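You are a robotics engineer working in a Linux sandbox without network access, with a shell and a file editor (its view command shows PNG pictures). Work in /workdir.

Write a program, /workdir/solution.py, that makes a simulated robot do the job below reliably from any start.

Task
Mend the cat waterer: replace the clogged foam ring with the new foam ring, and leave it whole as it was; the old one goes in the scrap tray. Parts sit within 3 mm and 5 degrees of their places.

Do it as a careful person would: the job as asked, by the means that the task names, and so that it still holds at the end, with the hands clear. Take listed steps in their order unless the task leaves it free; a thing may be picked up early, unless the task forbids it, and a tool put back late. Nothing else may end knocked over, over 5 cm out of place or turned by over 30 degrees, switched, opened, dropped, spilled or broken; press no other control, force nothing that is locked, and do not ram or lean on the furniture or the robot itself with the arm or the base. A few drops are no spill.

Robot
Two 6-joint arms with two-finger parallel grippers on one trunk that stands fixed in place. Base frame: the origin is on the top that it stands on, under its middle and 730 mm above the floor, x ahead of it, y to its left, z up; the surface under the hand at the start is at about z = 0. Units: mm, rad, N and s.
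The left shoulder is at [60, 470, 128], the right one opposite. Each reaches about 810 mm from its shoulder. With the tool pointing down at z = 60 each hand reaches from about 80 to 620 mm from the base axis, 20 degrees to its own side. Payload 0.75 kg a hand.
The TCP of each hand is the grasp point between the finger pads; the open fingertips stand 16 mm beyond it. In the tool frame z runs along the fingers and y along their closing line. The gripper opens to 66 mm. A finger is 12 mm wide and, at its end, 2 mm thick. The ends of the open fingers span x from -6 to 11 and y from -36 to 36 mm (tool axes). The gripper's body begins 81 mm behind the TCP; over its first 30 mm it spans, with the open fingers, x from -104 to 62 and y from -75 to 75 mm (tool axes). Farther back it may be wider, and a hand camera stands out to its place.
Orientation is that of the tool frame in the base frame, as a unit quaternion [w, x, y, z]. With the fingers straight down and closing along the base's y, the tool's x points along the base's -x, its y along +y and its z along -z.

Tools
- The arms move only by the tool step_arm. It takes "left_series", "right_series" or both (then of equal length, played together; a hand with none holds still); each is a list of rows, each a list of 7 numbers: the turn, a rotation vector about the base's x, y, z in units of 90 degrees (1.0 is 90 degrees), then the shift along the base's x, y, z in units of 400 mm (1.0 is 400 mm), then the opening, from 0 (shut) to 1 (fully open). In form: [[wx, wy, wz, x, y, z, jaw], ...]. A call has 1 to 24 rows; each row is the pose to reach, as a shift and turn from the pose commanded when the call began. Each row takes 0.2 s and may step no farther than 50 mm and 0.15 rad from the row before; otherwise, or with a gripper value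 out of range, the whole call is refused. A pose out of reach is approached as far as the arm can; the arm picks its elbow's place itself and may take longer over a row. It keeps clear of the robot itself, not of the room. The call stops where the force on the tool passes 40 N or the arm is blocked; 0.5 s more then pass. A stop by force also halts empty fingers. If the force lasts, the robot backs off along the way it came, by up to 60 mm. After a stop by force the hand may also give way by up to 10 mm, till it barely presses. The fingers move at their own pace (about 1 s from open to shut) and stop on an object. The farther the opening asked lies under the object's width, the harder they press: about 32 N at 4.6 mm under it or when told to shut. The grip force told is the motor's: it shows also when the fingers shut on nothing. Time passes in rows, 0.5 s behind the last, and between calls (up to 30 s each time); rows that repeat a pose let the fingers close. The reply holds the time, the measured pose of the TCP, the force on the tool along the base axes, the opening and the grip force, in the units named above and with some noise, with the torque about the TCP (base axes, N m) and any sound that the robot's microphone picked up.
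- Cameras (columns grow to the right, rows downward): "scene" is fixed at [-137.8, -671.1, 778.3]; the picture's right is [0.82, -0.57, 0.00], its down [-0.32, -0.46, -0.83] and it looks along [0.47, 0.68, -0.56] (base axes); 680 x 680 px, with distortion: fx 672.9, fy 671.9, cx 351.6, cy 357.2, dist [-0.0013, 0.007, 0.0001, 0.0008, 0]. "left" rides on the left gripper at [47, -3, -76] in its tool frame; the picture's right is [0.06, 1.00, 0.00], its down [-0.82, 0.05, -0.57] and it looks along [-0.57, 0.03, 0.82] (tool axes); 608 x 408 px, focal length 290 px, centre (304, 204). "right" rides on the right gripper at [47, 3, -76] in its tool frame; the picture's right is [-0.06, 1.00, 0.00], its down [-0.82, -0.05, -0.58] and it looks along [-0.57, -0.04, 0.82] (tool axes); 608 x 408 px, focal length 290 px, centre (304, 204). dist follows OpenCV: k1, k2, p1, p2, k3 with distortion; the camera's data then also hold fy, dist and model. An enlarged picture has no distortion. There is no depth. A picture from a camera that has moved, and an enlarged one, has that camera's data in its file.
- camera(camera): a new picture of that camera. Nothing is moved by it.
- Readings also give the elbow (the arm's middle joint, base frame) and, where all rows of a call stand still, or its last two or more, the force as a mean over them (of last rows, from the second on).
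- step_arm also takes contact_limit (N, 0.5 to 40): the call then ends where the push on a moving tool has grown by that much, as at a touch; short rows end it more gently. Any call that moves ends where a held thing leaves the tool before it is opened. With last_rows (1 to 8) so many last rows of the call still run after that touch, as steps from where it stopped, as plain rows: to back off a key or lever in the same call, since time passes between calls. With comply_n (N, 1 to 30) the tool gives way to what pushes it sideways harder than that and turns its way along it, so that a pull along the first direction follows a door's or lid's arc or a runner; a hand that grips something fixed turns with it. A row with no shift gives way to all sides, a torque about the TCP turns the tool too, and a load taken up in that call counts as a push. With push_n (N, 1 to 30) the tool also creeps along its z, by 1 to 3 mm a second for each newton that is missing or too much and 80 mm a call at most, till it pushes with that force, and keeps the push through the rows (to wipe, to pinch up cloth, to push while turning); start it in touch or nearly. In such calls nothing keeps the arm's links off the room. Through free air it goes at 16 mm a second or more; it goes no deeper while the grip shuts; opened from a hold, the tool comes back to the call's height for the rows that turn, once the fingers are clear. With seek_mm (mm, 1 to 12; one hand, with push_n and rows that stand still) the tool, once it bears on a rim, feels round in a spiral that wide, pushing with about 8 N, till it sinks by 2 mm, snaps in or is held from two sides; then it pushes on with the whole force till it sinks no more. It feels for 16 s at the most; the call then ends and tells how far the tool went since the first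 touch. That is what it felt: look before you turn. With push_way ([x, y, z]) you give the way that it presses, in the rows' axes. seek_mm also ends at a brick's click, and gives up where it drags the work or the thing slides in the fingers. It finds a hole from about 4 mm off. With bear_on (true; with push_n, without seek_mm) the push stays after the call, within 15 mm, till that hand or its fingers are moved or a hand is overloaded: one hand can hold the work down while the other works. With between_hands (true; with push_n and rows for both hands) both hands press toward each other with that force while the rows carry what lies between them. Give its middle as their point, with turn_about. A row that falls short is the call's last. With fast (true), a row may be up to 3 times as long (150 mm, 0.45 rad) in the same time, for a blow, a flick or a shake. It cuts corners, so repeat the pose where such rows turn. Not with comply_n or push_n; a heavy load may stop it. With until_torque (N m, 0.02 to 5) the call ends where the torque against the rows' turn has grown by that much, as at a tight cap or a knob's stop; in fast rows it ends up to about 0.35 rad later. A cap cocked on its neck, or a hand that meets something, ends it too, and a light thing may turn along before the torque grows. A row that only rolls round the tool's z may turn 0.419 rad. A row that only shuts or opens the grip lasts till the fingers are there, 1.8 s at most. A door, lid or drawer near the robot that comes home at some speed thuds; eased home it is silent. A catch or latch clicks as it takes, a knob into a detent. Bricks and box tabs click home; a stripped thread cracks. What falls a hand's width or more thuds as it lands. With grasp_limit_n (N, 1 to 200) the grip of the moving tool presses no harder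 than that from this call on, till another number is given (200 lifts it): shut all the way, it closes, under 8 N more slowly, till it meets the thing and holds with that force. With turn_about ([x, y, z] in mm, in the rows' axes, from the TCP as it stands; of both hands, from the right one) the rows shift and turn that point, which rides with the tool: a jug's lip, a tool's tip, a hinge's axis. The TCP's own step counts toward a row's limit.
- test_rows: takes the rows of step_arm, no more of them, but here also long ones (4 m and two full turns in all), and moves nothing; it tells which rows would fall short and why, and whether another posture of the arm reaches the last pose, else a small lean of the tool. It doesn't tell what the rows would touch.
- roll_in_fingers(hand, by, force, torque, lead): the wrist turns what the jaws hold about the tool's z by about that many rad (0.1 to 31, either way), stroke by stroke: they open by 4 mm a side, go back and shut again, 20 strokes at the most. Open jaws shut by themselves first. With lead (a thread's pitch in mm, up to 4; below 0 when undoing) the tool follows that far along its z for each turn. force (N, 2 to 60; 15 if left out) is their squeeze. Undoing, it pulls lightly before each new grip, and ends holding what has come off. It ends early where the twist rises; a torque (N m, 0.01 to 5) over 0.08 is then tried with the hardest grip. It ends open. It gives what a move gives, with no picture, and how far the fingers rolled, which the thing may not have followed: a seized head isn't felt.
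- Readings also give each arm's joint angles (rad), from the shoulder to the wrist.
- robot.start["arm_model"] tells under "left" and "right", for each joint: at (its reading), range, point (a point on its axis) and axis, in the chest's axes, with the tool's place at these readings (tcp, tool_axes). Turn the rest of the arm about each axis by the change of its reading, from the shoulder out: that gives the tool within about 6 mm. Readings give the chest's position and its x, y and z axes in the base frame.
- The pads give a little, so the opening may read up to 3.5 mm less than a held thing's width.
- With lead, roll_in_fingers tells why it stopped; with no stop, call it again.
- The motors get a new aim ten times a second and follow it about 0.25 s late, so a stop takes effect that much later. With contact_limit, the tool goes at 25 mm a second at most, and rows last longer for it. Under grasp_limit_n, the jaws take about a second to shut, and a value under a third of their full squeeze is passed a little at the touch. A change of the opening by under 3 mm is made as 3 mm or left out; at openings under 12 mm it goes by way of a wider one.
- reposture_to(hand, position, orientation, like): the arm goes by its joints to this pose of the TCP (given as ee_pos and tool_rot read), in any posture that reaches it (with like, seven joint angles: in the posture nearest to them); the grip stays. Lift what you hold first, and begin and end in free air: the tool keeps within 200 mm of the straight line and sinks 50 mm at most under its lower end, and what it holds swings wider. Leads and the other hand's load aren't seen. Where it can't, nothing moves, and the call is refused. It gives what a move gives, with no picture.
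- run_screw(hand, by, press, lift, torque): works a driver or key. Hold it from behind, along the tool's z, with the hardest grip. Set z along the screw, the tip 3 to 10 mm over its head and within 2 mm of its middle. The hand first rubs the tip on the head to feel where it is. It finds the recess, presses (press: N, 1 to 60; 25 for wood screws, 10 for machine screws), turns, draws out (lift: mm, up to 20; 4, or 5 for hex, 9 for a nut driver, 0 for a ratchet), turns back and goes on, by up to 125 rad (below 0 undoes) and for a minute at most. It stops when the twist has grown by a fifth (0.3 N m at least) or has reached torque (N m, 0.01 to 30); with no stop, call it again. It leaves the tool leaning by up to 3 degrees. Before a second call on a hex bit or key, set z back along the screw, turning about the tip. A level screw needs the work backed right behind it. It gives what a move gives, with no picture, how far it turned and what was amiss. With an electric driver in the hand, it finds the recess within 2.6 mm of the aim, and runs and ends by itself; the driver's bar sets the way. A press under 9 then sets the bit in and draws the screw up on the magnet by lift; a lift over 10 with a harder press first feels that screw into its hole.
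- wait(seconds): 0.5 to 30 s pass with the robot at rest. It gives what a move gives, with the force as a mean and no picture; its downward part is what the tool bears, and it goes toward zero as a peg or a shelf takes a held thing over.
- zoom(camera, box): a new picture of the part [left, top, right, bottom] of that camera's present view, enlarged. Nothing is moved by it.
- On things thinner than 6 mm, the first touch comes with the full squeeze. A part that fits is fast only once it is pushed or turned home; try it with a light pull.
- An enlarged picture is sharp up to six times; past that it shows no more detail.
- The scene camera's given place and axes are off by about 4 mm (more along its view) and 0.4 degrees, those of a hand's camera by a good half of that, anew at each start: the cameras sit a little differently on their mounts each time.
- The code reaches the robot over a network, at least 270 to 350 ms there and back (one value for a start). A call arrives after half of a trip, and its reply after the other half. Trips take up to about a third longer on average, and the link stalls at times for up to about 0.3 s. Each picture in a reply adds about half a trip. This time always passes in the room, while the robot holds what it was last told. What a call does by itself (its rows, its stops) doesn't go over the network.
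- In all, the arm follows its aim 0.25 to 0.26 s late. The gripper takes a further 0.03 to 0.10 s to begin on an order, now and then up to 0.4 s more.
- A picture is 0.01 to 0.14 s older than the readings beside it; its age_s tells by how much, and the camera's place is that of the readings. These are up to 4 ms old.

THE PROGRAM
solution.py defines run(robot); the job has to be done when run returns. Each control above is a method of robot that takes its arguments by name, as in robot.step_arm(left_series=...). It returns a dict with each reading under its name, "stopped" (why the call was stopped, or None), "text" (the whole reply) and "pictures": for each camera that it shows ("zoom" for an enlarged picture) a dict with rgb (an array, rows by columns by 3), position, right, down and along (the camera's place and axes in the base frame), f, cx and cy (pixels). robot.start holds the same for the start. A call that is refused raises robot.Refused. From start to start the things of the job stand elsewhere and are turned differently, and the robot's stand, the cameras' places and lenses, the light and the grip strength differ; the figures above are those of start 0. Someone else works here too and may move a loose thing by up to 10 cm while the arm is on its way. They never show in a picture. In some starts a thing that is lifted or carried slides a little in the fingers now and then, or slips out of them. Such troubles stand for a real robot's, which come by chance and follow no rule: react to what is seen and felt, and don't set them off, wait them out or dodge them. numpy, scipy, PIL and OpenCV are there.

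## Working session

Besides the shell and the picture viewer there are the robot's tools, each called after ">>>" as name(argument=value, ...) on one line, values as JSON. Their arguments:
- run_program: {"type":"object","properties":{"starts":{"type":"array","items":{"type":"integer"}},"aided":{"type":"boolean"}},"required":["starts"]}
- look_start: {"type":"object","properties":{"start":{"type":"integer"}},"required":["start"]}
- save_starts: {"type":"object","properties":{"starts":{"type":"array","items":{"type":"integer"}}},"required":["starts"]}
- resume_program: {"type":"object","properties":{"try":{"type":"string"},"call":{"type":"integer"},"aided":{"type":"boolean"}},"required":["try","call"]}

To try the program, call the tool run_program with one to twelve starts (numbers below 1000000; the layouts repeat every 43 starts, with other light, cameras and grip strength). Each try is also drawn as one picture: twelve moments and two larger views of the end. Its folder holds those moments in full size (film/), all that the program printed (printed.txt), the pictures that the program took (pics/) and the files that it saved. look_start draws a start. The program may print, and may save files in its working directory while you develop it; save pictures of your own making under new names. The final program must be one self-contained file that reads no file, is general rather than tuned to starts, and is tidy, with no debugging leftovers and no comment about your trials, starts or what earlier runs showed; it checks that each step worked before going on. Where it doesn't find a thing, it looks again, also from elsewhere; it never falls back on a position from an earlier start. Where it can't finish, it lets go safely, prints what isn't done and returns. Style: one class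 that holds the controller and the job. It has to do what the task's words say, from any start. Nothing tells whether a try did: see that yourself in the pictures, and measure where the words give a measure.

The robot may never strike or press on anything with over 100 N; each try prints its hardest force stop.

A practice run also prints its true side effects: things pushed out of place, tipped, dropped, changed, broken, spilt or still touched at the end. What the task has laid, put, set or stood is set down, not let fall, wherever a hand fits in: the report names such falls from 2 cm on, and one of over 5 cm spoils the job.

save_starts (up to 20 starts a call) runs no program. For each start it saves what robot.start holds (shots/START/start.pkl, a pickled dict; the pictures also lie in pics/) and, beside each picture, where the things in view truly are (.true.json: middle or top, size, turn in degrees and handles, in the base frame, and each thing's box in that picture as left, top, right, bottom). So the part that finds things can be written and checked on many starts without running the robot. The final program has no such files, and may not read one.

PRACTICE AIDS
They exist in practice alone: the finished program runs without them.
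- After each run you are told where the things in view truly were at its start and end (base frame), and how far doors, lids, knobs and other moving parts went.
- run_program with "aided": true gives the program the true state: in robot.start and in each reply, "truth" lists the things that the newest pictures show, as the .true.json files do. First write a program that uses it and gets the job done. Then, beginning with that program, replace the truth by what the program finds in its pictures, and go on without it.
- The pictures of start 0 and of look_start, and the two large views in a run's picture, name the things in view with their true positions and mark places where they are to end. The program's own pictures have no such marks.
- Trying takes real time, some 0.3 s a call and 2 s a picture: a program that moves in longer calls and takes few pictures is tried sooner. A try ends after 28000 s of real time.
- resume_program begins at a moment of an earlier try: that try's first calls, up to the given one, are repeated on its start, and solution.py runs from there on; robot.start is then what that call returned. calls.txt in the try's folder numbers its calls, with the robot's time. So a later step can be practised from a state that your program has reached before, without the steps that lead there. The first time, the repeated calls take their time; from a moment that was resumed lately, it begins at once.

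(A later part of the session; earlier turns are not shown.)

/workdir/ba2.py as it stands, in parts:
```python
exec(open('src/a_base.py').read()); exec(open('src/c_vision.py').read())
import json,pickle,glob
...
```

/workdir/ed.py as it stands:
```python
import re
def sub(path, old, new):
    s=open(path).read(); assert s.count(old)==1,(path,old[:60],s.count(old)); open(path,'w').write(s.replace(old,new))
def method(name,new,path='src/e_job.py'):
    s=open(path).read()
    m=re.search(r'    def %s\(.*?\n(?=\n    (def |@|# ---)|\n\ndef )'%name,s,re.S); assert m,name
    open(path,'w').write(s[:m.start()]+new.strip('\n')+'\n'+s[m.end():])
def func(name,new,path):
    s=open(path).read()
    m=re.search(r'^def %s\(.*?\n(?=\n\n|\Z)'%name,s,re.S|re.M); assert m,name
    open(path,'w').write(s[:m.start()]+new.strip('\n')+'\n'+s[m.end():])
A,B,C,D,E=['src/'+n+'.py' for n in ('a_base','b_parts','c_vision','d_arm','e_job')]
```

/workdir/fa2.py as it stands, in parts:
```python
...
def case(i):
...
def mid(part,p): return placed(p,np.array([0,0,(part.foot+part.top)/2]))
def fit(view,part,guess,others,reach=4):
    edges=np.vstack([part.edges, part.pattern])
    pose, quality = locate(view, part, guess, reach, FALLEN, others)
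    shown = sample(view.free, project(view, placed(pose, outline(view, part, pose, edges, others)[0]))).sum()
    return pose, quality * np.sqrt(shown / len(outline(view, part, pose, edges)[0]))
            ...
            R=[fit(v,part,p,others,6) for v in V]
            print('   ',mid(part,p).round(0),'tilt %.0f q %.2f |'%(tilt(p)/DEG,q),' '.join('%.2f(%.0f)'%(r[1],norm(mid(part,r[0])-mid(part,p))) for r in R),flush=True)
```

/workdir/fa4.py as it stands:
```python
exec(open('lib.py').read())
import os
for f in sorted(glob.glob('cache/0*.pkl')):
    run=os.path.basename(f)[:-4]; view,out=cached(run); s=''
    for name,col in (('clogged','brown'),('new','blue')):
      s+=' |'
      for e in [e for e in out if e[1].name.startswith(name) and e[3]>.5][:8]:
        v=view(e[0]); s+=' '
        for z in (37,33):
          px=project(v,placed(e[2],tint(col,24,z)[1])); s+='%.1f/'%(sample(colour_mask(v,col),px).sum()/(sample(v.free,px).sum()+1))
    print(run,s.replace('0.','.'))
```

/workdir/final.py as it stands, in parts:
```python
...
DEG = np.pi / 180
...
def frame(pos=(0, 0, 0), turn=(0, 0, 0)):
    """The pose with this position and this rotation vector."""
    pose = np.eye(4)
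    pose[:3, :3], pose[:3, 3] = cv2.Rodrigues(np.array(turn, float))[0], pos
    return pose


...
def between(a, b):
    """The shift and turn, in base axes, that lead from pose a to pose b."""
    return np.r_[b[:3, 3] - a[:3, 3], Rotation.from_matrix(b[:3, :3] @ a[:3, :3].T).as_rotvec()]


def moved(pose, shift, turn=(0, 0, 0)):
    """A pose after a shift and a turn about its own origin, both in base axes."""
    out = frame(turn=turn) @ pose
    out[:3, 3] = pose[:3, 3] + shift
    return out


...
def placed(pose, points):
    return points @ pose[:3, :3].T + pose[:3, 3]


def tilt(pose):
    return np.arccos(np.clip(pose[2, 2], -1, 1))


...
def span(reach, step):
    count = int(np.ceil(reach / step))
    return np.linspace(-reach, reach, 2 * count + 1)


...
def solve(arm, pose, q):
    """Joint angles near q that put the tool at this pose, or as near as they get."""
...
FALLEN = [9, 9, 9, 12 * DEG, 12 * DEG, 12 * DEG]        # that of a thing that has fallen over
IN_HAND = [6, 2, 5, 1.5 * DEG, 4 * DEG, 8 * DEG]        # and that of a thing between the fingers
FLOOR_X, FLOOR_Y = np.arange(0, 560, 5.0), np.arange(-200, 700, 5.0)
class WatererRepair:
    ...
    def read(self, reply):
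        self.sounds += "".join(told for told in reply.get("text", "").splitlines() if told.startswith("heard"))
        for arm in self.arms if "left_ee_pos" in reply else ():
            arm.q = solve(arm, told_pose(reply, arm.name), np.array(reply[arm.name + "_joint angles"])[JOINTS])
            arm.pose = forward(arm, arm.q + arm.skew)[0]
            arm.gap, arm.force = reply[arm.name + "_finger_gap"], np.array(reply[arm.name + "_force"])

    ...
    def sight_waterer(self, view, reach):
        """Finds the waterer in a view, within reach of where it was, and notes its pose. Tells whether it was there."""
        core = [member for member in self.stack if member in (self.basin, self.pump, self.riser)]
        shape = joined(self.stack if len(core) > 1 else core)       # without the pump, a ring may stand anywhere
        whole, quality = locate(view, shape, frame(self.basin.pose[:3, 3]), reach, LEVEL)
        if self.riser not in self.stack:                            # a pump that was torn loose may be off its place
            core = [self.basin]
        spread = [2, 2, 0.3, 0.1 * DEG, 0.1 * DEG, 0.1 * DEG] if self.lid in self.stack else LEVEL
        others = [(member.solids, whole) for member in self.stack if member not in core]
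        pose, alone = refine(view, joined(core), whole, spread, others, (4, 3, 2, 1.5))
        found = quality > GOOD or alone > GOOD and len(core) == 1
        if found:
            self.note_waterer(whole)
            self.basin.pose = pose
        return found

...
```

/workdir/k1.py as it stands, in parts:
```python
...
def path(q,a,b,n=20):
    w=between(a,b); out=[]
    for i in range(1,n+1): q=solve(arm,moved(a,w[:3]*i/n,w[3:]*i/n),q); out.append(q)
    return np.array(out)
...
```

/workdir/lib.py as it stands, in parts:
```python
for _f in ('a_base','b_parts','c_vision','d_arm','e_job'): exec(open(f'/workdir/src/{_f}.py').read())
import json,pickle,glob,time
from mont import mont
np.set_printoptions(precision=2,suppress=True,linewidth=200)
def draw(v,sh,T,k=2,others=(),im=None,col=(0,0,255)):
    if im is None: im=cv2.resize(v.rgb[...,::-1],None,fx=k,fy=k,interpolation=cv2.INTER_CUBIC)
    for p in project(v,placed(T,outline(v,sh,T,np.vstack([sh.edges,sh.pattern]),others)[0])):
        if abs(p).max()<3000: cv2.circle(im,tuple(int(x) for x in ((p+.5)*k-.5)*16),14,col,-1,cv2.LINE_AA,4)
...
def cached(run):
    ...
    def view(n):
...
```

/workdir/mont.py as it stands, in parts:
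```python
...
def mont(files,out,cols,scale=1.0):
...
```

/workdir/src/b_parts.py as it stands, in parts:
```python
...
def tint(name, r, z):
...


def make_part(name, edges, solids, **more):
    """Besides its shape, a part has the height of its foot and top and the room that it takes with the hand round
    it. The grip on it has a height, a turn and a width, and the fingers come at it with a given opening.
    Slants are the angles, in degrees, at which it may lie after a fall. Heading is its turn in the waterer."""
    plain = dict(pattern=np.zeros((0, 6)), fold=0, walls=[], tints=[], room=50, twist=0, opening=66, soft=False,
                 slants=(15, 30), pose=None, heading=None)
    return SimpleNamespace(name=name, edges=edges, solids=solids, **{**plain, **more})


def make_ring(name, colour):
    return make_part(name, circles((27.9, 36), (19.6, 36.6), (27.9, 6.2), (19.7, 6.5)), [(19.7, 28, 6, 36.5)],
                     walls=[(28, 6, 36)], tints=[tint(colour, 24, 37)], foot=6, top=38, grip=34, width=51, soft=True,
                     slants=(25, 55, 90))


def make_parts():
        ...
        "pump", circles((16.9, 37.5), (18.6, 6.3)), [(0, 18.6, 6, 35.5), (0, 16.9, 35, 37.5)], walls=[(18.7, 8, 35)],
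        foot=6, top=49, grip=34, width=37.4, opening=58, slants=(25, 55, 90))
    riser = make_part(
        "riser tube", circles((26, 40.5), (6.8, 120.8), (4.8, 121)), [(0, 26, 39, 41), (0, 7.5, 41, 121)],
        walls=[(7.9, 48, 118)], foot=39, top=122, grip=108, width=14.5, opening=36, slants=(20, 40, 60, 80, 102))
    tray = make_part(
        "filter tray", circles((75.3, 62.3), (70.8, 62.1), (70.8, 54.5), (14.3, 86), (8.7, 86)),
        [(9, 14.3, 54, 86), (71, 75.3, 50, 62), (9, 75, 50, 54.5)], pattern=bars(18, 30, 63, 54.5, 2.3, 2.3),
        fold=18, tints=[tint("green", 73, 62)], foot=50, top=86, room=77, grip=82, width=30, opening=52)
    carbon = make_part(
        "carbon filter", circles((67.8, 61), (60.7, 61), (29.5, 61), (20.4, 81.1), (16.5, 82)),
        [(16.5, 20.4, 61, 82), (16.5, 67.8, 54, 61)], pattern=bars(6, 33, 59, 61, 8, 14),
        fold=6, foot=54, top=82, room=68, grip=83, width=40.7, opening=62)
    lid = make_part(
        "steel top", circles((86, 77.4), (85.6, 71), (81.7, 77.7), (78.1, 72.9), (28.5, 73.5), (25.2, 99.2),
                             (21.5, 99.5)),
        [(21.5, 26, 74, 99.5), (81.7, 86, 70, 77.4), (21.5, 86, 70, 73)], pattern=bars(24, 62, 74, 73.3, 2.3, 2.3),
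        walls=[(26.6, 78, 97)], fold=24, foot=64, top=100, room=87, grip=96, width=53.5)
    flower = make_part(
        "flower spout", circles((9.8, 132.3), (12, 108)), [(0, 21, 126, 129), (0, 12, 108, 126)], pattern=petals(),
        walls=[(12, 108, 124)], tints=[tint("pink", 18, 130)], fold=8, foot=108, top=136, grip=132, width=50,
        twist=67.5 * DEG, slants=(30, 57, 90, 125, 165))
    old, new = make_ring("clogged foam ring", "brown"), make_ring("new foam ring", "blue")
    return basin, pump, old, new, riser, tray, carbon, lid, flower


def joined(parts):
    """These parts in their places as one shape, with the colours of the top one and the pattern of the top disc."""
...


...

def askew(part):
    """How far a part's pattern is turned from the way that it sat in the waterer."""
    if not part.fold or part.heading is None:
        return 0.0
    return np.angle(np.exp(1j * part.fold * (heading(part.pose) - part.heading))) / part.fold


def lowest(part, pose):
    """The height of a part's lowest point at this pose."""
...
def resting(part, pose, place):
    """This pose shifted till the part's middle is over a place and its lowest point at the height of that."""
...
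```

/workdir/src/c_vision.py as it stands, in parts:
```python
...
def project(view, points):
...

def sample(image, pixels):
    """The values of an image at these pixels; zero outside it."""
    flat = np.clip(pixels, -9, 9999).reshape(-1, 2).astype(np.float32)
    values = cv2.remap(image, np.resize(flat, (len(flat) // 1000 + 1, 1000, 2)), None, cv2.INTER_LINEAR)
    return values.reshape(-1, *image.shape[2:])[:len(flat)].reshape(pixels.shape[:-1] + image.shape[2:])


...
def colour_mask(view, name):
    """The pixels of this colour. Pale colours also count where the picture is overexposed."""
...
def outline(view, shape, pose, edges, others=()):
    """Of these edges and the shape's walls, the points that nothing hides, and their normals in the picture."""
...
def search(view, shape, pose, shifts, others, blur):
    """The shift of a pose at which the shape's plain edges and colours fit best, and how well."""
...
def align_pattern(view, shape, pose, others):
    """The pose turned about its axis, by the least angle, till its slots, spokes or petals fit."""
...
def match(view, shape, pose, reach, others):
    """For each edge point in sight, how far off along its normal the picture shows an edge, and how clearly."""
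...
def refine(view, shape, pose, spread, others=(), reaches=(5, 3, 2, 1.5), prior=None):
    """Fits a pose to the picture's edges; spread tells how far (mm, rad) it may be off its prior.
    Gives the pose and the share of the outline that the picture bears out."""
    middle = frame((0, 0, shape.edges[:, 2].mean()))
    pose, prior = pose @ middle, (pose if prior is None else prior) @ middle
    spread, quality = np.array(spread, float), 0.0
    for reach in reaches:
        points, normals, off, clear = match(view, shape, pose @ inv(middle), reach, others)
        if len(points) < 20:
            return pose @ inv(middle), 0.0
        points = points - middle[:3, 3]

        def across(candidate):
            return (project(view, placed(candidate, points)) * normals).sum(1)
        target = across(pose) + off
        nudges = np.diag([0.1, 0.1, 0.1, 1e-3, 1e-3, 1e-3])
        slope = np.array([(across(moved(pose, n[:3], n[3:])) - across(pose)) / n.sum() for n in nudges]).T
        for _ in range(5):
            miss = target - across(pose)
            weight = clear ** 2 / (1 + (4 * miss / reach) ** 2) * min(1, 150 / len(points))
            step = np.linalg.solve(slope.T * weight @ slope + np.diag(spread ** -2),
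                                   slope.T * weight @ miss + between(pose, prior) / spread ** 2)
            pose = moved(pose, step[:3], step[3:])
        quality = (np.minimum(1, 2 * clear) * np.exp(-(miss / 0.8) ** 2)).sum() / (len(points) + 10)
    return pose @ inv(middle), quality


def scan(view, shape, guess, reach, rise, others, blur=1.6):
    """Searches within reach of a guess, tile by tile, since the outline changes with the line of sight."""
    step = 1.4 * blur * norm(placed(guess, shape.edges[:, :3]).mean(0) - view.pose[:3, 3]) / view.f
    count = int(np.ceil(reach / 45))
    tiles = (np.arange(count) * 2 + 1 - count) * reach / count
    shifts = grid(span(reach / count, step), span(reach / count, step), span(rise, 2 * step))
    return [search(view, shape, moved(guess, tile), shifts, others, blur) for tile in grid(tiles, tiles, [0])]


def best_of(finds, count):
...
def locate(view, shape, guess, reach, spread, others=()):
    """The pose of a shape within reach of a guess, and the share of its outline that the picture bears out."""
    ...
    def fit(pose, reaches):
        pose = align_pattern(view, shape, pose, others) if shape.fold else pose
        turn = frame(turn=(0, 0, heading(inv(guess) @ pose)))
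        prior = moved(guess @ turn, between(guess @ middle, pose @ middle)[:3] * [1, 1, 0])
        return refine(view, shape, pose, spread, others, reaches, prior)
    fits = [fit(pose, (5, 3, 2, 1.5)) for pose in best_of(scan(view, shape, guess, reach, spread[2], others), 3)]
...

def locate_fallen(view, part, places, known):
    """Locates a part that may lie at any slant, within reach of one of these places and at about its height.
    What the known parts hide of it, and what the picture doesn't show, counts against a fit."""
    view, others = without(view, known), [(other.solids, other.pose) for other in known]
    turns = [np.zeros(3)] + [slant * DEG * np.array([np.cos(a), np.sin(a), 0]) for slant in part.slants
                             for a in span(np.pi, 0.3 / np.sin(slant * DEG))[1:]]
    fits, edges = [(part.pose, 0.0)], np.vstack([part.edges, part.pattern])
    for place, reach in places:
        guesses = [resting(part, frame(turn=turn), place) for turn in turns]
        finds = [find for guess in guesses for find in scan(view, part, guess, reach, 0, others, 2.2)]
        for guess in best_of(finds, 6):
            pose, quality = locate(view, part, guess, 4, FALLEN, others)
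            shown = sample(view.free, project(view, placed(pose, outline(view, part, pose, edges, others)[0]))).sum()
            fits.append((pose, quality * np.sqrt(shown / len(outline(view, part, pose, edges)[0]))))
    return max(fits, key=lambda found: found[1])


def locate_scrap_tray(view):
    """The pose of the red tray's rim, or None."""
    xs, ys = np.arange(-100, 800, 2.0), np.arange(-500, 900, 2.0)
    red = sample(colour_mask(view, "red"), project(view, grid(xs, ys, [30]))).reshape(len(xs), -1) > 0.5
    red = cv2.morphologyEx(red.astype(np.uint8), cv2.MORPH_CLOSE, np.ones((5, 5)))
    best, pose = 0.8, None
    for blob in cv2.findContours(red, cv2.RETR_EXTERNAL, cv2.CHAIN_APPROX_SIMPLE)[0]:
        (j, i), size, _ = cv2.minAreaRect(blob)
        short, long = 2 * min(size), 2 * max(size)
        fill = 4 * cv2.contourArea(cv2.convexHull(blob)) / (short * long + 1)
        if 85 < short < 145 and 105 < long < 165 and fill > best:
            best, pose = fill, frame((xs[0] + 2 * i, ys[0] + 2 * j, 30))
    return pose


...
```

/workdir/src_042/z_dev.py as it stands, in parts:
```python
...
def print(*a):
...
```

```bash
cd /workdir && sed -i 's/for z in (37,33)/for z in (25,)/' fa4.py && python3 fa4.py | tr '\n' ';' ; cat > fa5.py <<'EOF'
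exec(open('lib.py').read())
import os
R={}
for f in sorted(glob.glob('cache/0*.pkl')):
    run=os.path.basename(f)[:-4]; view,out=cached(run); s=''
    for name,col,opts in (('flower','pink',[(18,130),(18,128),(17,128)]),('filter','green',[(73,62),(73,58),(71,56)])):
      for e in [e for e in out if e[1].name.startswith(name) and e[3]>.55][:8]:
        v=view(e[0]); row=[]
        for r,z in opts:
          px=project(v,placed(e[2],tint(col,r,z)[1])); row.append(sample(colour_mask(v,col),px).sum()/(sample(v.free,px).sum()+1))
        R.setdefault(name,[]).append(row)
for k,v in R.items(): print(k,len(v),np.percentile(v,[0,3,10,50],axis=0).T)
EOF
python3 fa5.py
```

```text
027_start0  | | .9/;027_start7  | | .9/;028_start11  | | .9/;028_start12  | | .9/;028_start13  | .7/ .7/ .9/ .9/ | .9/ .9/ .9/ .9/ .9/ .9/ .9/ .9/;028_start14  | .8/ .6/ .8/ .9/ | .9/ .9/ .9/ .9/ .9/ .9/ .9/ .9/;029_start27  | .9/ .9/ .0/ | .9/;031_start28  | .7/ .7/ .9/ .9/ | .9/ .9/ .9/ .9/ .9/ .9/ .9/ .9/;031_start29  | .7/ .7/ .9/ .9/ | .9/ .9/ .9/ .9/ .9/ .8/;031_start30  | .7/ .7/ .9/ .9/ | .9/ .9/ .9/ .9/ .7/;031_start31  | .9/ .8/ .9/ .9/ .7/ .8/ .9/ | .9/ .9/ .9/ .9/ .9/ .9/ .9/ .9/;031_start32  | .7/ .7/ .9/ .9/ | .9/ .9/ .9/ .9/ .9/ .9/ .9/ .9/;031_start33  | .7/ .7/ .8/ .9/ | .9/ .9/ .9/ .9/ .9/ .9/ .9/ .9/;031_start34  | .8/ .7/ .9/ .9/ | .9/ .9/ .9/ .9/ .9/ .9/ .9/ .9/;031_start36  | .7/ .7/ .9/ .9/ | .9/ .9/ .9/ .9/ .9/ .9/ .9/ .9/;031_start37  | .8/ .7/ .9/ .9/ | .9/ .9/ .9/ .9/ .9/ .9/ .9/ .9/;031_start38  | .9/ .8/ .8/ .8/ .7/ .7/ | .9/;031_start40  | .7/ .7/ .7/ .7/ .9/ .9/ | .9/ .9/ .9/ .9/ .7/ .7/;035_start44  | .7/ .7/ .9/ .9/ | .9/ .9/ .9/ .9/ .8/;041_start54  | .7/ .7/ .9/ .0/ .0/ .0/ | .9/;flower 138 [[0.08 0.42 0.92 0.92]
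 [0.   0.77 0.92 0.92]
 [0.   0.77 0.92 0.92]]
filter 118 [[0.66 0.72 0.85 0.95]
 [0.75 0.8  0.85 0.94]
 [0.73 0.9  0.93 0.95]]
```

```bash
cd /workdir && python3 - <<'EOF'
from ed import *
sub(B,'tint(colour, 24, 37)','tint(colour, 24, 26)')
sub(B,'tint("pink", 18, 130)','tint("pink", 18, 128)')
sub(B,'tint("green", 73, 62)','tint("green", 72, 57)')
sub('fa2.py',"'tilt %.0f q %.2f |'%(tilt(p)/DEG,q)","'tilt %.0f q %.2f d %.2f |'%(tilt(p)/DEG,q,distinct(view,part,p))")
sub('fa2.py',"def fit(","""def distinct(view,part,pose):
    px=project(view,placed(pose,outline(view,part,pose,part.edges)[0])); cell=2.5*view.f/norm(mid(part,pose)-view.pose[:3,3])
    return len(np.unique((px/cell).round(),axis=0))/len(px)
def fit(""")
EOF
export OMP_NUM_THREADS=1; (timeout 570 python3 fa2.py 0 2 4 6 8 10 > /tmp/a.txt 2>&1 & timeout 570 python3 fa2.py 1 3 5 7 9 > /tmp/b.txt 2>&1; wait); cat /tmp/a.txt /tmp/b.txt
```

```text
== 0 041_start54 clogged foam ring [371, 211, 51]
 view 141 10s
    [367. 210.  47.] tilt 45 q 0.59 d 0.83 | 0.55(1) 0.59(0) 0.43(3) 0.00(2) 0.42(2)
    [345. 259.  45.] tilt 87 q 0.37 d 0.46 | 0.29(14) 0.39(3) 0.00(0) 0.00(0) 0.38(9)
    [328. 250.  71.] tilt 94 q 0.35 d 0.50 | 0.29(7) 0.37(1) 0.38(11) 0.00(7) 0.32(14)
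 view 143 5s
    [367. 209.  48.] tilt 46 q 0.43 d 0.92 | 0.55(2) 0.59(1) 0.43(3) 0.00(12) 0.43(3)
    [374. 207.  39.] tilt 46 q 0.43 d 0.89 | 0.55(12) 0.58(11) 0.43(1) 0.00(10) 0.42(6)
    [357. 238.  43.] tilt 82 q 0.40 d 0.47 | 0.16(8) 0.19(9) 0.42(2) 0.00(0) 0.23(7)
 view 145 5s
    [498. 246.  30.] tilt 38 q 0.65 d 0.50 | 0.58(10) 0.59(5) 0.60(7) 0.60(8) 0.66(2)
    [483. 235.  41.] tilt 39 q 0.61 d 0.57 | 0.61(10) 0.59(8) 0.54(11) 0.60(11) 0.58(7)
    [414. 189.  99.] tilt 30 q 0.37 d 0.70 | 0.36(21) 0.38(22) 0.48(26) 0.38(3) 0.61(10)
 view 147 5s
    [481. 180.  40.] tilt 38 q 0.60 d 0.57 | 0.47(4) 0.62(13) 0.65(15) 0.64(9) 0.59(12)
    [484. 226.  38.] tilt 38 q 0.54 d 0.64 | 0.48(5) 0.60(10) 0.61(8) 0.59(8) 0.61(3)
    [371. 210.  44.] tilt 38 q 0.40 d 0.80 | 0.41(6) 0.61(5) 0.43(3) 0.00(12) 0.39(5)
== 2 027_start7 flower spout None
 view 52 2s
 view 54 6s
    [292. 212. 100.] tilt 119 q 0.26 d 0.76 | 0.05(11) 0.00(0) 0.00(7)
== 4 029_start27 clogged foam ring None
 view 156 7s
    [365. 137.  26.] tilt 1 q 0.67 d 0.89 | 0.74(4) 0.66(0)
    [359. 137.  44.] tilt 31 q 0.47 d 0.90 | 0.23(13) 0.43(1)
    [343. 195.  68.] tilt 98 q 0.46 d 0.45 | 0.29(3) 0.49(8)
== 6 027_start0 flower spout None
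 view 51 8s
    [254.  81.  25.] tilt 2 q 0.73 d 0.77 | 0.75(1) 0.72(1)
    [259.  80.  29.] tilt 46 q 0.42 d 0.90 | 0.34(3) 0.43(2)
    [292.  79.  28.] tilt 124 q 0.31 d 0.51 | 0.16(9) 0.30(2)
== 8 028_start14 new foam ring None
 view 168 2s
    [225. -11.  36.] tilt 88 q 0.58 d 0.75 | 0.55(2) 0.58(0)
    [239. -13.  31.] tilt 19 q 0.29 d 0.79 | 0.27(8) 0.35(8)
    [240. -15.  15.] tilt 11 q 0.26 d 0.87 | 0.19(9) 0.28(3)
== 10 031_start28 new foam ring None
 view 193 2s
    [230. -46.  33.] tilt 91 q 0.64 d 0.46 | 0.57(13) 0.65(0)
    [224. -45.  49.] tilt 91 q 0.64 d 0.46 | 0.57(3) 0.68(6)
    [216. -53.  34.] tilt 67 q 0.34 d 0.46 | 0.31(14) 0.37(5)
== 1 028_start11 riser tube [416, 230, 71]
 view 166 21s
    [369. 278.  94.] tilt 106 q 0.41 d 0.59 | 0.30(5) 0.30(10) 0.11(6)
    [420. 233.  73.] tilt 83 q 0.37 d 0.86 | 0.51(2) 0.36(4) 0.21(15)
    [375. 158.  47.] tilt 82 q 0.37 d 0.59 | 0.39(3) 0.37(0) 0.00(5)
 view 168 16s
    [343. 224.  89.] tilt 99 q 0.51 d 0.61 | 0.15(5) 0.22(7) 0.49(5)
    [357. 219.  59.] tilt 99 q 0.50 d 0.60 | 0.26(6) 0.30(6) 0.49(6)
    [389. 248.  49.] tilt 80 q 0.50 d 0.60 | 0.26(10) 0.26(10) 0.50(0)
== 3 035_start44 filter tray None
 view 93 20s
    [291. 253.  63.] tilt 36 q 0.37 d 0.95 | 0.24(10) 0.37(0)
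    [288. 252.  69.] tilt 32 q 0.34 d 0.94 | 0.32(5) 0.32(7)
    [345. 204. 127.] tilt 34 q 0.33 d 0.58 | 0.29(12) 0.34(4)
== 5 028_start13 new foam ring None
 view 170 2s
    [ 297. -141.   48.] tilt 88 q 0.59 d 0.49 | 0.57(2) 0.60(4)
    [ 302. -146.   36.] tilt 95 q 0.58 d 0.46 | 0.56(11) 0.65(21)
== 7 027_start0 riser tube None
 view 179 9s
    [225.  68.  30.] tilt 98 q 0.76 d 0.62 | 0.71(1) 0.76(0)
    [ 76. 181.  38.] tilt 91 q 0.40 d 0.66 | 0.39(7) 0.42(6)
    [104. 191.  46.] tilt 23 q 0.38 d 0.67 | 0.21(7) 0.38(1)
== 9 028_start14 riser tube None
 view 231 12s
    [356. 634.  12.] tilt 104 q 0.67 d 0.68 | 0.57(6) 0.68(1)
    [454. 512.  39.] tilt 73 q 0.55 d 0.65 | 0.00(10) 0.55(11)
    [463. 511.  23.] tilt 107 q 0.51 d 0.60 | 0.41(13) 0.51(1)
```

```bash
cd /workdir && cat > fa6.py <<'EOF'
import sys; args=sys.argv[1:]
__name__='x'; exec(open('fa2.py').read())
TRUE={0:[367,210,47],1:[416,230,71],3:None,4:[365,137,26],5:[298,-143,37],6:[254,81,25],7:[225,68,30],8:[225,-11,36],9:[356,634,12],10:[230,-46,35]}
def without(view, parts):
    free = view.free.copy()
    for part in parts:
        others = [(other.solids, other.pose) for other in parts if other is not part]
        points, normals, off, clear = match(view, part, part.pose, 2.5, others)
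        for pixel in (project(view, placed(part.pose, points)) + normals * off[:, None])[clear > 0.3]:
            cv2.circle(free, pixel.round().astype(int).tolist(), 3, 0, -1)
    return SimpleNamespace(**{**vars(view), "free": free, "maps": {}})
def shown(view,part,pose,others):
    edges=np.vstack([part.edges, part.pattern])
    px=project(view, placed(pose, outline(view, part, pose, edges, others)[0])); px=px[sample(view.free,px)>.5]
    cell=2*view.f/norm(mid(part,pose)-view.pose[:3,3])
    return np.sqrt(len(np.unique((px/cell).round(),axis=0))/len(outline(view, part, pose, edges)[0]))
for i in map(int,args):
    run,views,ns,part,known,places=case(i)
    if i==3:
        vw,out=cached(run); TRUE[3]=mid(part,[e for e in out if e[0]==96][0][2])
    print('==',i,run,part.name,TRUE[i])
    V=[without(v,known) for v in views]; others=[(o.solids,o.pose) for o in known]
    turns = [np.zeros(3)] + [slant * DEG * np.array([np.cos(a), np.sin(a), 0]) for slant in part.slants for a in span(np.pi, 0.3 / np.sin(slant * DEG))[1:]]
    for j,view in enumerate(V):
        t=time.time(); finds=[]
        for place, reach in places:
            finds += [find for turn in turns for find in scan(view, part, resting(part, frame(turn=turn), place), reach, 0, others, 2.2)]
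        t1=time.time()
        G=best_of(finds,200); fits=[refine(view,part,g,FALLEN,others,(8,5,3,2)) for g in G]
        fits=[(q*shown(view,part,p,others),p) for p,q in fits]
        rank=[k for k,(q,p) in enumerate(fits) if norm(mid(part,p)-TRUE[i])<15]
        t2=time.time()
        fin=[locate(view,part,g,4,FALLEN,others) for g in best_of(fits,8)]
        fin=sorted([(q*shown(view,part,p,others),p) for p,q in fin],key=lambda f:-f[0])
        tr=[f for f in fin if norm(mid(part,f[1])-TRUE[i])<18]; fa=[f for f in fin if norm(mid(part,f[1])-TRUE[i])>=18]
        d=lambda F:'%.2f %s t%.0f'%(F[0][0],mid(part,F[0][1]).round(0),tilt(F[0][1])/DEG) if F else '-'
        print(' view',ns[j],'%.0f+%.0f+%.0fs'%(t1-t,t2-t1,time.time()-t2),'rank',rank[:3],'true',d(tr),'false',d(fa),flush=True)
EOF
export OMP_NUM_THREADS=1; (timeout 570 python3 fa6.py 0 4 6 8 10 > /tmp/a.txt 2>&1 & timeout 570 python3 fa6.py 1 3 5 7 9 > /tmp/b.txt 2>&1; wait); cat /tmp/a.txt /tmp/b.txt
```

```text
== 0 041_start54 clogged foam ring [367, 210, 47]
 view 139 16+2+1s rank [10, 13, 15] true 0.52 [367. 211.  48.] t45 false 0.42 [499. 201.  30.] t35
 view 141 7+3+1s rank [8, 11, 13] true 0.59 [367. 210.  47.] t45 false 0.30 [362. 190.  31.] t24
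 view 143 5+3+1s rank [1, 9, 16] true 0.44 [372. 207.  41.] t45 false 0.45 [490. 203.  37.] t40
 view 145 5+3+1s rank [21, 22, 23] true - false 0.45 [487. 233.  38.] t38
 view 147 4+2+1s rank [2, 5, 7] true 0.42 [369. 209.  44.] t45 false 0.45 [486. 236.  37.] t37
== 4 029_start27 clogged foam ring [365, 137, 26]
 view 154 12+2+1s rank [0, 1, 2] true 0.73 [362. 137.  29.] t1 false -
 view 156 6+3+1s rank [1, 2, 6] true 0.63 [365. 137.  27.] t1 false -
== 6 027_start0 flower spout [254, 81, 25]
 view 49 5+4+9s rank [1, 2, 3] true 0.71 [254.  81.  24.] t0 false -
 view 51 2+3+7s rank [1, 4, 6] true 0.69 [254.  81.  25.] t2 false 0.39 [267.  80.  13.] t163
== 8 028_start14 new foam ring [225, -11, 36]
 view 166 4+3+1s rank [0, 1, 2] true 0.52 [225. -10.  36.] t89 false 0.27 [212. -25.  60.] t65
 view 168 2+2+1s rank [0, 1, 2] true 0.54 [225. -11.  37.] t89 false 0.27 [241. -15.  12.] t12
== 10 031_start28 new foam ring [230, -46, 35]
 view 191 4+2+1s rank [0, 1, 2] true 0.48 [225. -46.  44.] t89 false 0.30 [259. -38.  20.] t52
 view 193 2+2+1s rank [0, 2, 10] true 0.48 [219. -46.  49.] t90 false 0.50 [218. -44.  51.] t91
== 1 028_start11 riser tube [416, 230, 71]
 view 164 36+2+1s rank [12, 18, 23] true 0.51 [412. 231.  75.] t75 false 0.41 [466. 266.  31.] t105
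 view 166 22+3+1s rank [6, 9, 38] true 0.48 [409. 230.  82.] t86 false 0.43 [426. 233.  56.] t77
 view 168 16+3+2s rank [10, 42, 57] true 0.51 [417. 232.  75.] t75 false 0.49 [391. 241. 104.] t78
== 3 035_start44 filter tray [282.65 274.55  74.39]
 view 91 13+4+4s rank [8] true 0.33 [288. 271.  67.] t42 false 0.30 [281. 248.  71.] t39
 view 93 9+3+5s rank [9] true 0.44 [282. 274.  74.] t49 false 0.37 [291. 253.  63.] t36
== 5 028_start13 new foam ring [298, -143, 37]
 view 168 4+3+1s rank [0, 1, 2] true 0.54 [ 294. -141.   44.] t91 false -
 view 170 2+3+1s rank [0, 1, 4] true 0.61 [ 290. -141.   53.] t91 false 0.61 [ 289. -143.   53.] t89
== 7 027_start0 riser tube [225, 68, 30]
 view 177 22+2+1s rank [1, 22, 40] true 0.56 [225.  68.  29.] t103 false 0.35 [112. 192.  41.] t50
 view 179 11+2+1s rank [2, 39, 55] true 0.62 [224.  68.  31.] t98 false 0.42 [244.  91.  43.] t77
== 9 028_start14 riser tube [356, 634, 12]
 view 229 16+2+1s rank [11, 12, 15] true 0.54 [354. 632.   8.] t111 false 0.55 [478. 561.  17.] t90
 view 231 10+2+1s rank [0, 3, 20] true 0.59 [356. 634.  11.] t104 false 0.60 [462. 561.  23.] t101
```

```bash
cd /workdir && cat > qs.py <<'EOF'
import re,glob,sys,numpy as np
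R={}
for d in sorted(sum((glob.glob(f'runs/{p}*') for p in sys.argv[1:]),[])):
    L=open(d+'/trace.txt').read().split('\n')
    for i,l in enumerate(L):
        if 'take/find/travel' in l and 'see' in L[i+1] and 'waterer' not in L[i+1]:
            j=i+1; q=[]
            while 'see' in L[j]: m=re.search(r'see \w+ (.*?) \[.* q (\S+)',L[j]); q.append(float(m[2])); j+=1
            R.setdefault(m[1],[]).append(max(q))
            if len(q)>2: print(d[5:],l.split()[0],m[1],q)
for k,v in R.items(): print(k,len(v),sorted(v)[:8],np.median(v))
EOF
python3 qs.py 031 035 041
```

```text
031_start28 190 new foam ring [0.1, 0.17, 0.12, 0.17]
031_start28 192 new foam ring [0.15, 0.18, 0.15, 0.23, 0.64]
031_start34 226 filter tray [0.11, 0.13, 0.88]
031_start40 190 riser tube [0.14, 0.16, 0.65]
035_start42 177 new foam ring [0.0, 0.03, 0.77]
035_start43 335 flower spout [0.1, 0.11, 0.69]
035_start44 90 filter tray [0.09, 0.11, 0.18, 0.18]
035_start44 92 filter tray [0.1, 0.13, 0.21, 0.23, 0.72]
035_start45 155 new foam ring [0.0, 0.0, 0.75]
041_start54 156 clogged foam ring [0.28, 0.27, 0.54, 0.34]
041_start63 173 riser tube [0.06, 0.11, 0.74]
new foam ring 79 [0.17, 0.62, 0.63, 0.64, 0.71, 0.71, 0.72, 0.74] 0.8
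riser tube 36 [0.53, 0.58, 0.59, 0.6, 0.6, 0.61, 0.62, 0.62] 0.665
filter tray 37 [0.18, 0.72, 0.73, 0.76, 0.79, 0.8, 0.8, 0.8] 0.83
carbon filter 33 [0.6, 0.62, 0.66, 0.66, 0.66, 0.67, 0.67, 0.67] 0.69
steel top 33 [0.74, 0.78, 0.79, 0.79, 0.79, 0.79, 0.8, 0.8] 0.83
flower spout 34 [0.65, 0.67, 0.69, 0.69, 0.7, 0.7, 0.71, 0.72] 0.77
clogged foam ring 5 [0.47, 0.47, 0.49, 0.54, 0.8] 0.49
```

```bash
cd /workdir && grep -n "refine(" src/*.py && python3 - <<'EOF'
from ed import *
func('without','''
def without(view, parts):
    """The same view, in which the edges that it shows of these parts don't count."""
    free = view.free.copy()
    for part in parts:
        others = [(other.solids, other.pose) for other in parts if other is not part]
        points, normals, off, clear = match(view, part, part.pose, 2.5, others)
        for pixel in (project(view, placed(part.pose, points)) + normals * off[:, None])[clear > 0.3]:
            cv2.circle(free, pixel.round().astype(int).tolist(), 3, 0, -1)
    return SimpleNamespace(**{**vars(view), "free": free, "maps": {}})
''',C)
func('refine','''
def refine(views, shape, pose, spread, others=(), reaches=(5, 3, 2, 1.5), prior=None):
    """Fits a pose to the edges in these views; spread tells how far (mm, rad) it may be off its prior.
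    Gives the pose and the share of the outline that the pictures bear out."""
    middle = frame((0, 0, shape.edges[:, 2].mean()))
    pose, prior = pose @ middle, (pose if prior is None else prior) @ middle
    spread, quality = np.array(spread, float), 0.0
    for reach in reaches:
        points, normals, off, clear = zip(*[match(view, shape, pose @ inv(middle), reach, others) for view in views])
        off, clear = np.concatenate(off), np.concatenate(clear)
        if len(off) < 20:
            return pose @ inv(middle), 0.0

        def across(candidate):
            return np.concatenate([(project(view, placed(candidate, spots - middle[:3, 3])) * ways).sum(1)
                                   for view, spots, ways in zip(views, points, normals)])
        start, nudges = across(pose), np.diag([0.1, 0.1, 0.1, 1e-3, 1e-3, 1e-3])
        slope = np.array([(across(moved(pose, n[:3], n[3:])) - start) / n.sum() for n in nudges]).T
        for _ in range(5):
            miss = start + off - across(pose)
            weight = clear ** 2 / (1 + (4 * miss / reach) ** 2) * min(1, 150 / len(off))
            step = np.linalg.solve(slope.T * weight @ slope + np.diag(spread ** -2),
                                   slope.T * weight @ miss + between(pose, prior) / spread ** 2)
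            pose = moved(pose, step[:3], step[3:])
        quality = (np.minimum(1, 2 * clear) * np.exp(-(miss / 0.8) ** 2)).sum() / (len(off) + 10)
    return pose @ inv(middle), quality
''',C)
sub(C,"return refine(view, shape, pose, spread, others, reaches, prior)","return refine([view], shape, pose, spread, others, reaches, prior)")
sub(E,"refine(view, joined(core)","refine([view], joined(core)")
func('locate_fallen','''
def shown(view, shape, pose, others):
    """The share of a shape's outline that a view can show: not hidden by others, and not falling on itself."""
    edges = np.vstack([shape.edges, shape.pattern])
    pixels = project(view, placed(pose, outline(view, shape, pose, edges, others)[0]))
    cells = pixels[sample(view.free, pixels) > 0.5] * norm(between(view.pose, pose @ middle_of(shape))[:3]) / view.f / 2
    return len(np.unique(cells.round(), axis=0)) / len(outline(view, shape, pose, edges)[0])


def locate_fallen(views, part, places, known):
    """Locates in several views a part that may lie at any slant, within reach of one of these places and at about
    its height. Gives the pose and how well the three best views bear it out."""
    views, others = [without(view, known) for view in views], [(other.solids, other.pose) for other in known]
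    turns = [np.zeros(3)] + [slant * DEG * np.array([np.cos(a), np.sin(a), 0]) for slant in part.slants
                             for a in span(np.pi, 0.3 / np.sin(slant * DEG))[1:]]

    def rate(view, guess, spread, reaches):
        pose, quality = refine([view], part, guess, spread, others, reaches)
        return quality * np.sqrt(shown(view, part, pose, others)), pose
    fits = [(part.pose, 0.0)]
    for view in views:
        finds = [find for place, reach in places for turn in turns
                 for find in scan(view, part, resting(part, frame(turn=turn), place), reach, 0, others, 2.2)]
        for pose in best_of([rate(view, guess, FALLEN, (8, 5, 3, 2)) for guess in best_of(finds, 120)], 8):
            for reaches in (12, 8, 5), (8, 5, 3, 3):
                pose = align_pattern(view, part, pose, others) if part.fold else pose
                pose, _ = refine(views, part, pose, FALLEN, others, reaches)
            ratings = sorted(rate(each, pose, NEARLY, (3, 2, 1.5))[0] for each in views)
            fits.append((pose, np.mean(ratings[-3:])))
    return max(fits, key=lambda found: found[1])
''',C)
s=open(C).read()
s=s.replace("middle = frame((0, 0, shape.edges[:, 2].mean()))","middle = middle_of(shape)")
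s=s.replace("step = 1.4 * blur * norm(placed(guess, shape.edges[:, :3]).mean(0) - view.pose[:3, 3]) / view.f","step = 1.4 * blur * pixel_size(view, shape, guess)")
s=s.replace("* norm(between(view.pose, pose @ middle_of(shape))[:3]) / view.f / 2","* pixel_size(view, shape, pose) / 2")
s=s.replace('''def sample(image''','''def pixel_size(view, shape, pose):
    return norm((pose @ middle_of(shape) - view.pose)[:3, 3]) / view.f


def sample(image''')
open(C,'w').write(s)
sub(B,'''def askew(part):''','''def middle_of(shape):
    return frame((0, 0, shape.edges[:, 2].mean()))


def askew(part):''')
sub(E,'''IN_HAND = [''','''NEARLY = [2, 2, 2, DEG, DEG, 2 * DEG]                   # that of a thing found in other views
IN_HAND = [''')
EOF
cat > fa7.py <<'EOF'
import sys; args=sys.argv[1:]
__name__='x'; exec(open('fa2.py').read())
import inspect
src=open('src/c_vision.py').read(); src=src[src.index('def locate_fallen'):src.index('def locate_scrap')].replace('return max(fits, key=lambda found: found[1])','return fits'); exec(src)
TRUE={0:[367,210,47],1:[416,230,71],3:[283,274,74],4:[365,137,26],5:[298,-143,37],6:[254,81,25],7:[225,68,30],8:[225,-11,36],9:[356,634,12],10:[230,-46,35],11:[540,180,25],2:[560,150,25]}
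for i in map(int,args):
    run,views,ns,part,known,places=case(i); t=time.time()
    fin=sorted([(q,p) for p,q in locate_fallen(views,part,places,known)],key=lambda f:-f[0])
    tr=[f for f in fin if norm(mid(part,f[1])-TRUE[i])<18]; fa=[f for f in fin if norm(mid(part,f[1])-TRUE[i])>=18]
    d=lambda F:' ; '.join('%.2f %s t%.0f'%(f[0],mid(part,f[1]).round(0),tilt(f[1])/DEG) for f in F[:1]) if F else '-'
    print(i,run,part.name,len(views),TRUE[i],'%.0fs'%(time.time()-t),len(tr),'true',d(tr),'false',d(fa),flush=True)
EOF
export OMP_NUM_THREADS=1; (timeout 570 python3 fa7.py 0 4 6 8 10 11 2 > /tmp/a.txt 2>&1 & timeout 570 python3 fa7.py 1 3 5 7 9 > /tmp/b.txt 2>&1; wait); cat /tmp/a.txt /tmp/b.txt
```

```text
src/c_vision.py:135:def refine(view, shape, pose, spread, others=(), reaches=(5, 3, 2, 1.5), prior=None):
src/c_vision.py:183:        return refine(view, shape, pose, spread, others, reaches, prior)
src/e_job.py:188:        pose, alone = refine(view, joined(core), whole, spread, others, (4, 3, 2, 1.5))
0 041_start54 clogged foam ring 5 [367, 210, 47] 47s 19 true 0.50 [365. 210.  50.] t45 false 0.45 [534. 226.   1.] t38
4 029_start27 clogged foam ring 2 [365, 137, 26] 22s 17 true 0.72 [364. 137.  28.] t0 false -
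6 027_start0 flower spout 2 [254, 81, 25] 12s 15 true 0.70 [254.  81.  23.] t1 false 0.27 [269.  80.  -8.] t163
8 028_start14 new foam ring 2 [225, -11, 36] 10s 11 true 0.51 [225. -10.  36.] t89 false 0.22 [245.   1.  22.] t62
10 031_start28 new foam ring 2 [230, -46, 35] 11s 15 true 0.46 [219. -45.  46.] t91 false 0.24 [242. -93.  -1.] t57
11 028_start12 flower spout 5 [540, 180, 25] 34s 0 true - false 0.20 [467. 199.  68.] t50
2 027_start7 flower spout 3 [560, 150, 25] 19s 0 true - false 0.10 [342. 155. 101.] t130
1 028_start11 riser tube 3 [416, 230, 71] 81s 11 true 0.36 [413. 231.  74.] t75 false 0.33 [457. 269.  46.] t46
3 035_start44 filter tray 2 [283, 274, 74] 33s 4 true 0.32 [280. 266.  83.] t38 false 0.28 [290. 253.  65.] t34
5 028_start13 new foam ring 2 [298, -143, 37] 9s 16 true 0.50 [ 293. -141.   45.] t91 false 0.00 [ 267. -121.   25.] t0
7 027_start0 riser tube 2 [225, 68, 30] 40s 10 true 0.56 [225.  68.  28.] t98 false 0.35 [130. 168.  23.] t90
9 028_start14 riser tube 2 [356, 634, 12] 38s 5 true 0.47 [355. 635.  20.] t99 false 0.45 [488. 556.   4.] t86
```

```bash
cd /workdir && cat > fa3.py <<'EOF'
__name__='x'; exec(open('fa2.py').read())
ims=[]
run,views,ns,part,known,places=case(3); vw,out=cached(run); P=[e for e in out if e[0]==96][0][2]
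others=[(o.solids,o.pose) for o in known]; print(known[0].pose[:3,3],places, lowest(part,P),tilt(P)/DEG)
for v in views:
    w=without(v,known); p,q=locate(w,part,P,4,FALLEN,others); print(q,shown(w,part,p,others),locate(v,part,P,4,FALLEN,others)[1])
    ims.append(draw(v,part,p,2,others)[50:750,200:1000])
run,views,ns,part,known,places=case(1); others=[(o.solids,o.pose) for o in known]
c=np.array([416,230,71.]); az=np.arctan2(29,56)
g=frame(turn=38*DEG*np.array([-np.sin(az),np.cos(az),0])); g=moved(g,c-placed(g,np.array([0,0,80.5])))
for v in views[::2]: ims.append(draw(v,part,g,2,others)[50:750,200:1000])
mont(ims,'m.png',2)
EOF
python3 fa3.py
```

```text
[361.65 194.18   8.32] [(array([256.18, 294.77,   6.  ]), 135), (array([361.65, 194.18,  14.32]), 80), (array([361.65, 194.18,  43.32]), 80), (array([361.65, 194.18,  73.32]), 80)] 7.392183012314739 46.485229304804
0.8410876434211335 0.7469879518072289 0.8405197701608832
0.8305685856332643 0.8029661016949152 0.8281234544509136
```

View /workdir/m.png

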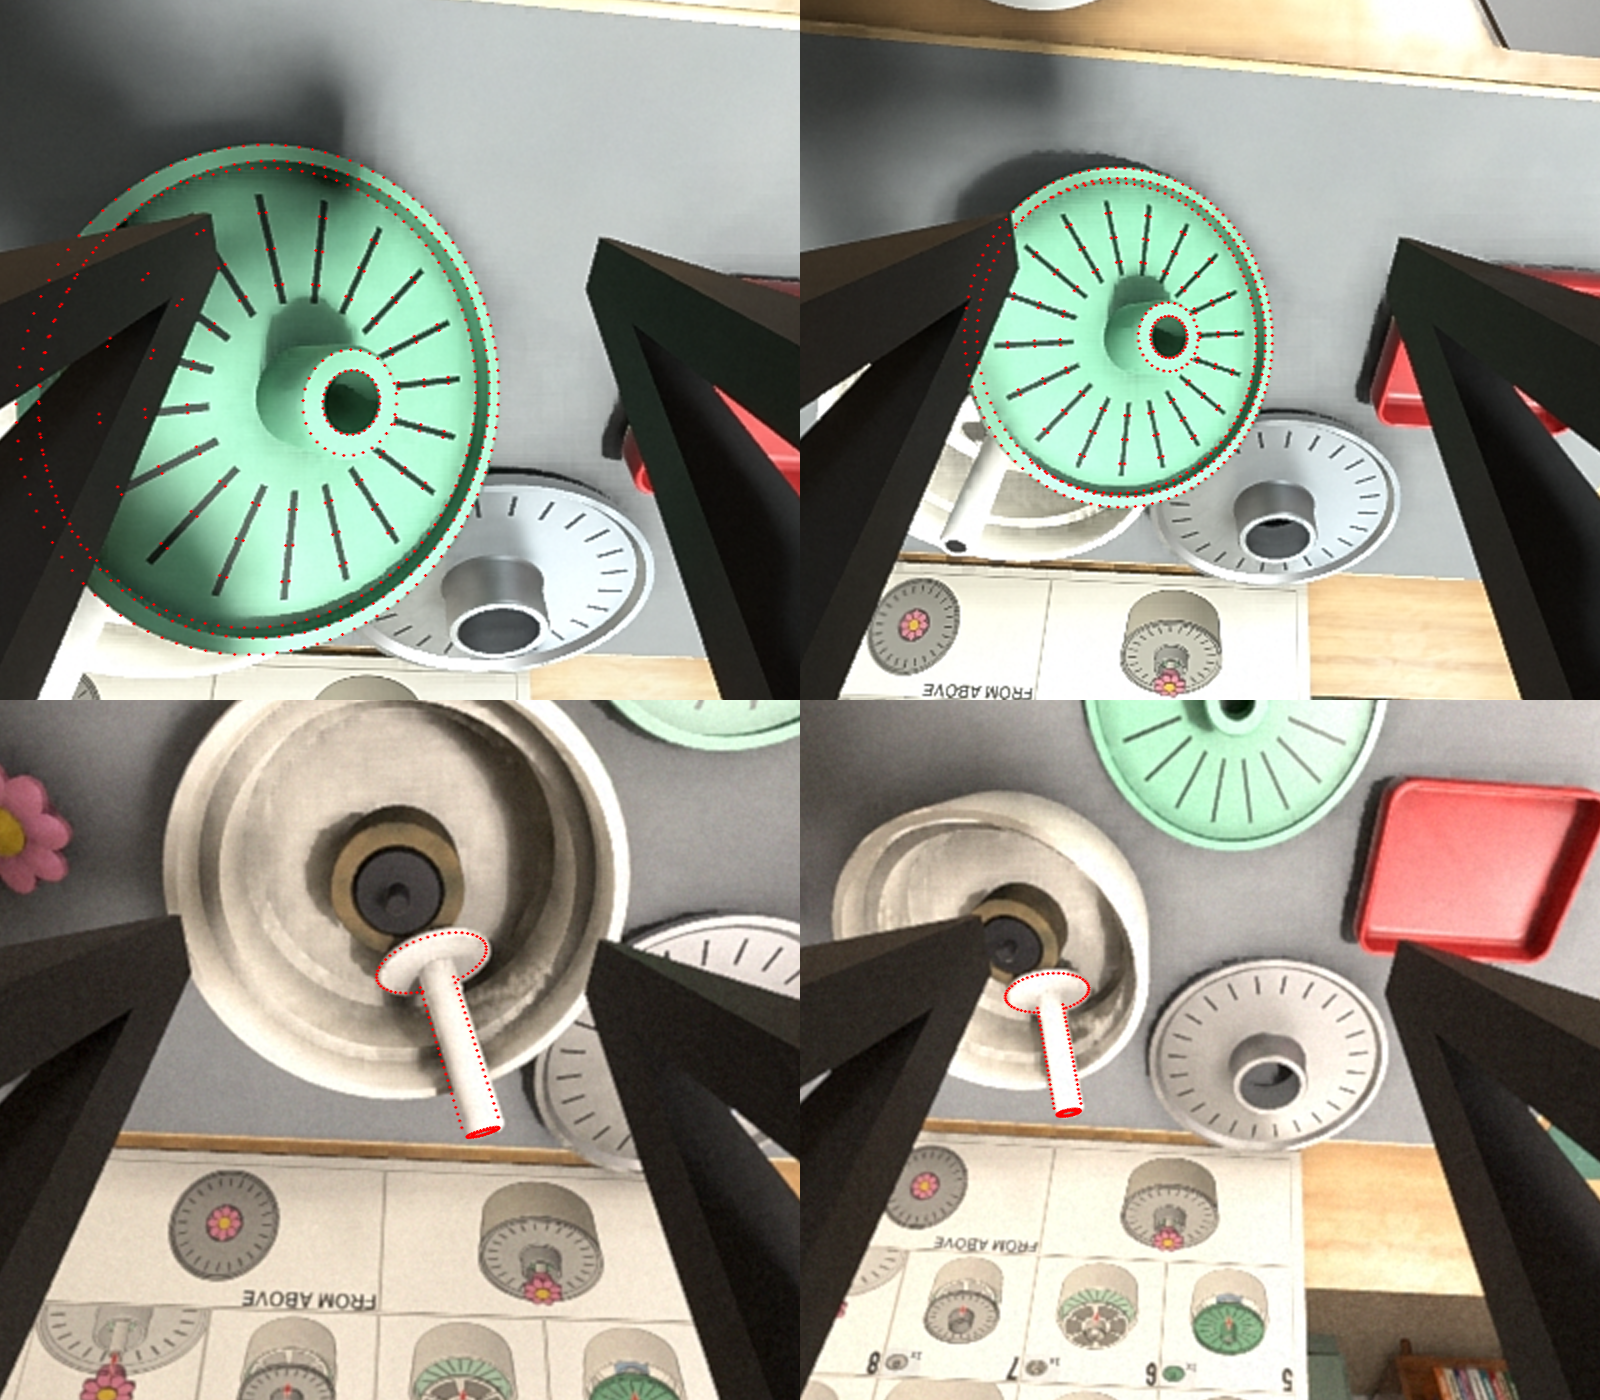

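```bash
cd /workdir && python3 - <<'EOF'
from ed import *
func('locate_fallen','''
def locate_fallen(views, part, places, known):
    """Locates in several views a part that may lie at any slant, within reach of one of these places and at about
    its height. Gives the pose and how well the three best views bear it out."""
    views, others = [without(view, known) for view in views], [(other.solids, other.pose) for other in known]

    def rate(view, guess, spread, reaches):
        pose, quality = refine([view], part, guess, spread, others, reaches)
        return quality * np.sqrt(shown(view, part, pose, others)) * (lowest(part, pose) > -12), pose
    fits = [(part.pose, 0.0)]
    for view, slant in itertools.product(views, np.radians((1, *part.slants))):
        turns = [frame(turn=(slant * np.cos(a), slant * np.sin(a), 0)) for a in span(np.pi, 0.3 / np.sin(slant))[1:]]
        finds = [find for place, reach in places for turn in turns
                 for find in scan(view, part, resting(part, turn, place), reach, 0, others, 2.2)]
        for pose in best_of([rate(view, guess, FALLEN, (8, 5, 3, 2)) for guess in best_of(finds, 30)], 2):
            for reaches in (12, 8, 5), (8, 5, 3, 3):
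                pose = align_pattern(view, part, pose, others) if part.fold else pose
                pose, _ = refine(views, part, pose, FALLEN, others, reaches)
            ratings = sorted(rate(each, pose, NEARLY, (3, 2, 1.5))[0] for each in views)
            fits.append((pose, np.mean(ratings[-3:])))
    return max(fits, key=lambda found: found[1])
''',C)
sub(B,"slants=(15, 30)","slants=(15, 30, 45)")
sub(B,"""soft=True,
                     slants=(25, 55, 90))""","""soft=True,
                     slants=(22, 45, 68, 90))""")
EOF
export OMP_NUM_THREADS=1; (timeout 570 python3 fa7.py 0 4 6 8 10 11 2 > /tmp/a.txt 2>&1 & timeout 570 python3 fa7.py 1 3 5 7 9 > /tmp/b.txt 2>&1; wait); cat /tmp/a.txt /tmp/b.txt
```

```text
0 041_start54 clogged foam ring 5 [367, 210, 47] 55s 23 true 0.50 [365. 210.  50.] t45 false 0.23 [363. 190.  29.] t25
4 029_start27 clogged foam ring 2 [365, 137, 26] 30s 15 true 0.73 [364. 137.  28.] t0 false 0.31 [357. 136.  47.] t33
6 027_start0 flower spout 2 [254, 81, 25] 21s 20 true 0.70 [254.  81.  23.] t1 false 0.32 [267.  80.   9.] t145
8 028_start14 new foam ring 2 [225, -11, 36] 13s 14 true 0.51 [225. -10.  36.] t89 false 0.22 [240. -14.  13.] t8
10 031_start28 new foam ring 2 [230, -46, 35] 12s 9 true 0.46 [219. -45.  46.] t91 false 0.24 [251. -36.  28.] t55
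11 028_start12 flower spout 5 [540, 180, 25] 48s 0 true - false 0.21 [430. 195. 106.] t44
2 027_start7 flower spout 3 [560, 150, 25] 18s 0 true - false 0.10 [342. 155. 101.] t130
1 028_start11 riser tube 3 [416, 230, 71] 82s 22 true 0.37 [414. 231.  72.] t40 false 0.33 [457. 269.  46.] t46
3 035_start44 filter tray 2 [283, 274, 74] 57s 5 true 0.73 [281. 275.  74.] t47 false 0.27 [290. 252.  65.] t35
5 028_start13 new foam ring 2 [298, -143, 37] 13s 14 true 0.50 [ 293. -141.   45.] t91 false 0.24 [ 324. -157.   27.] t52
7 027_start0 riser tube 2 [225, 68, 30] 38s 10 true 0.56 [225.  68.  28.] t99 false 0.34 [122. 162.  25.] t95
9 028_start14 riser tube 2 [356, 634, 12] 39s 0 true - false 0.40 [463. 559.  12.] t110
```

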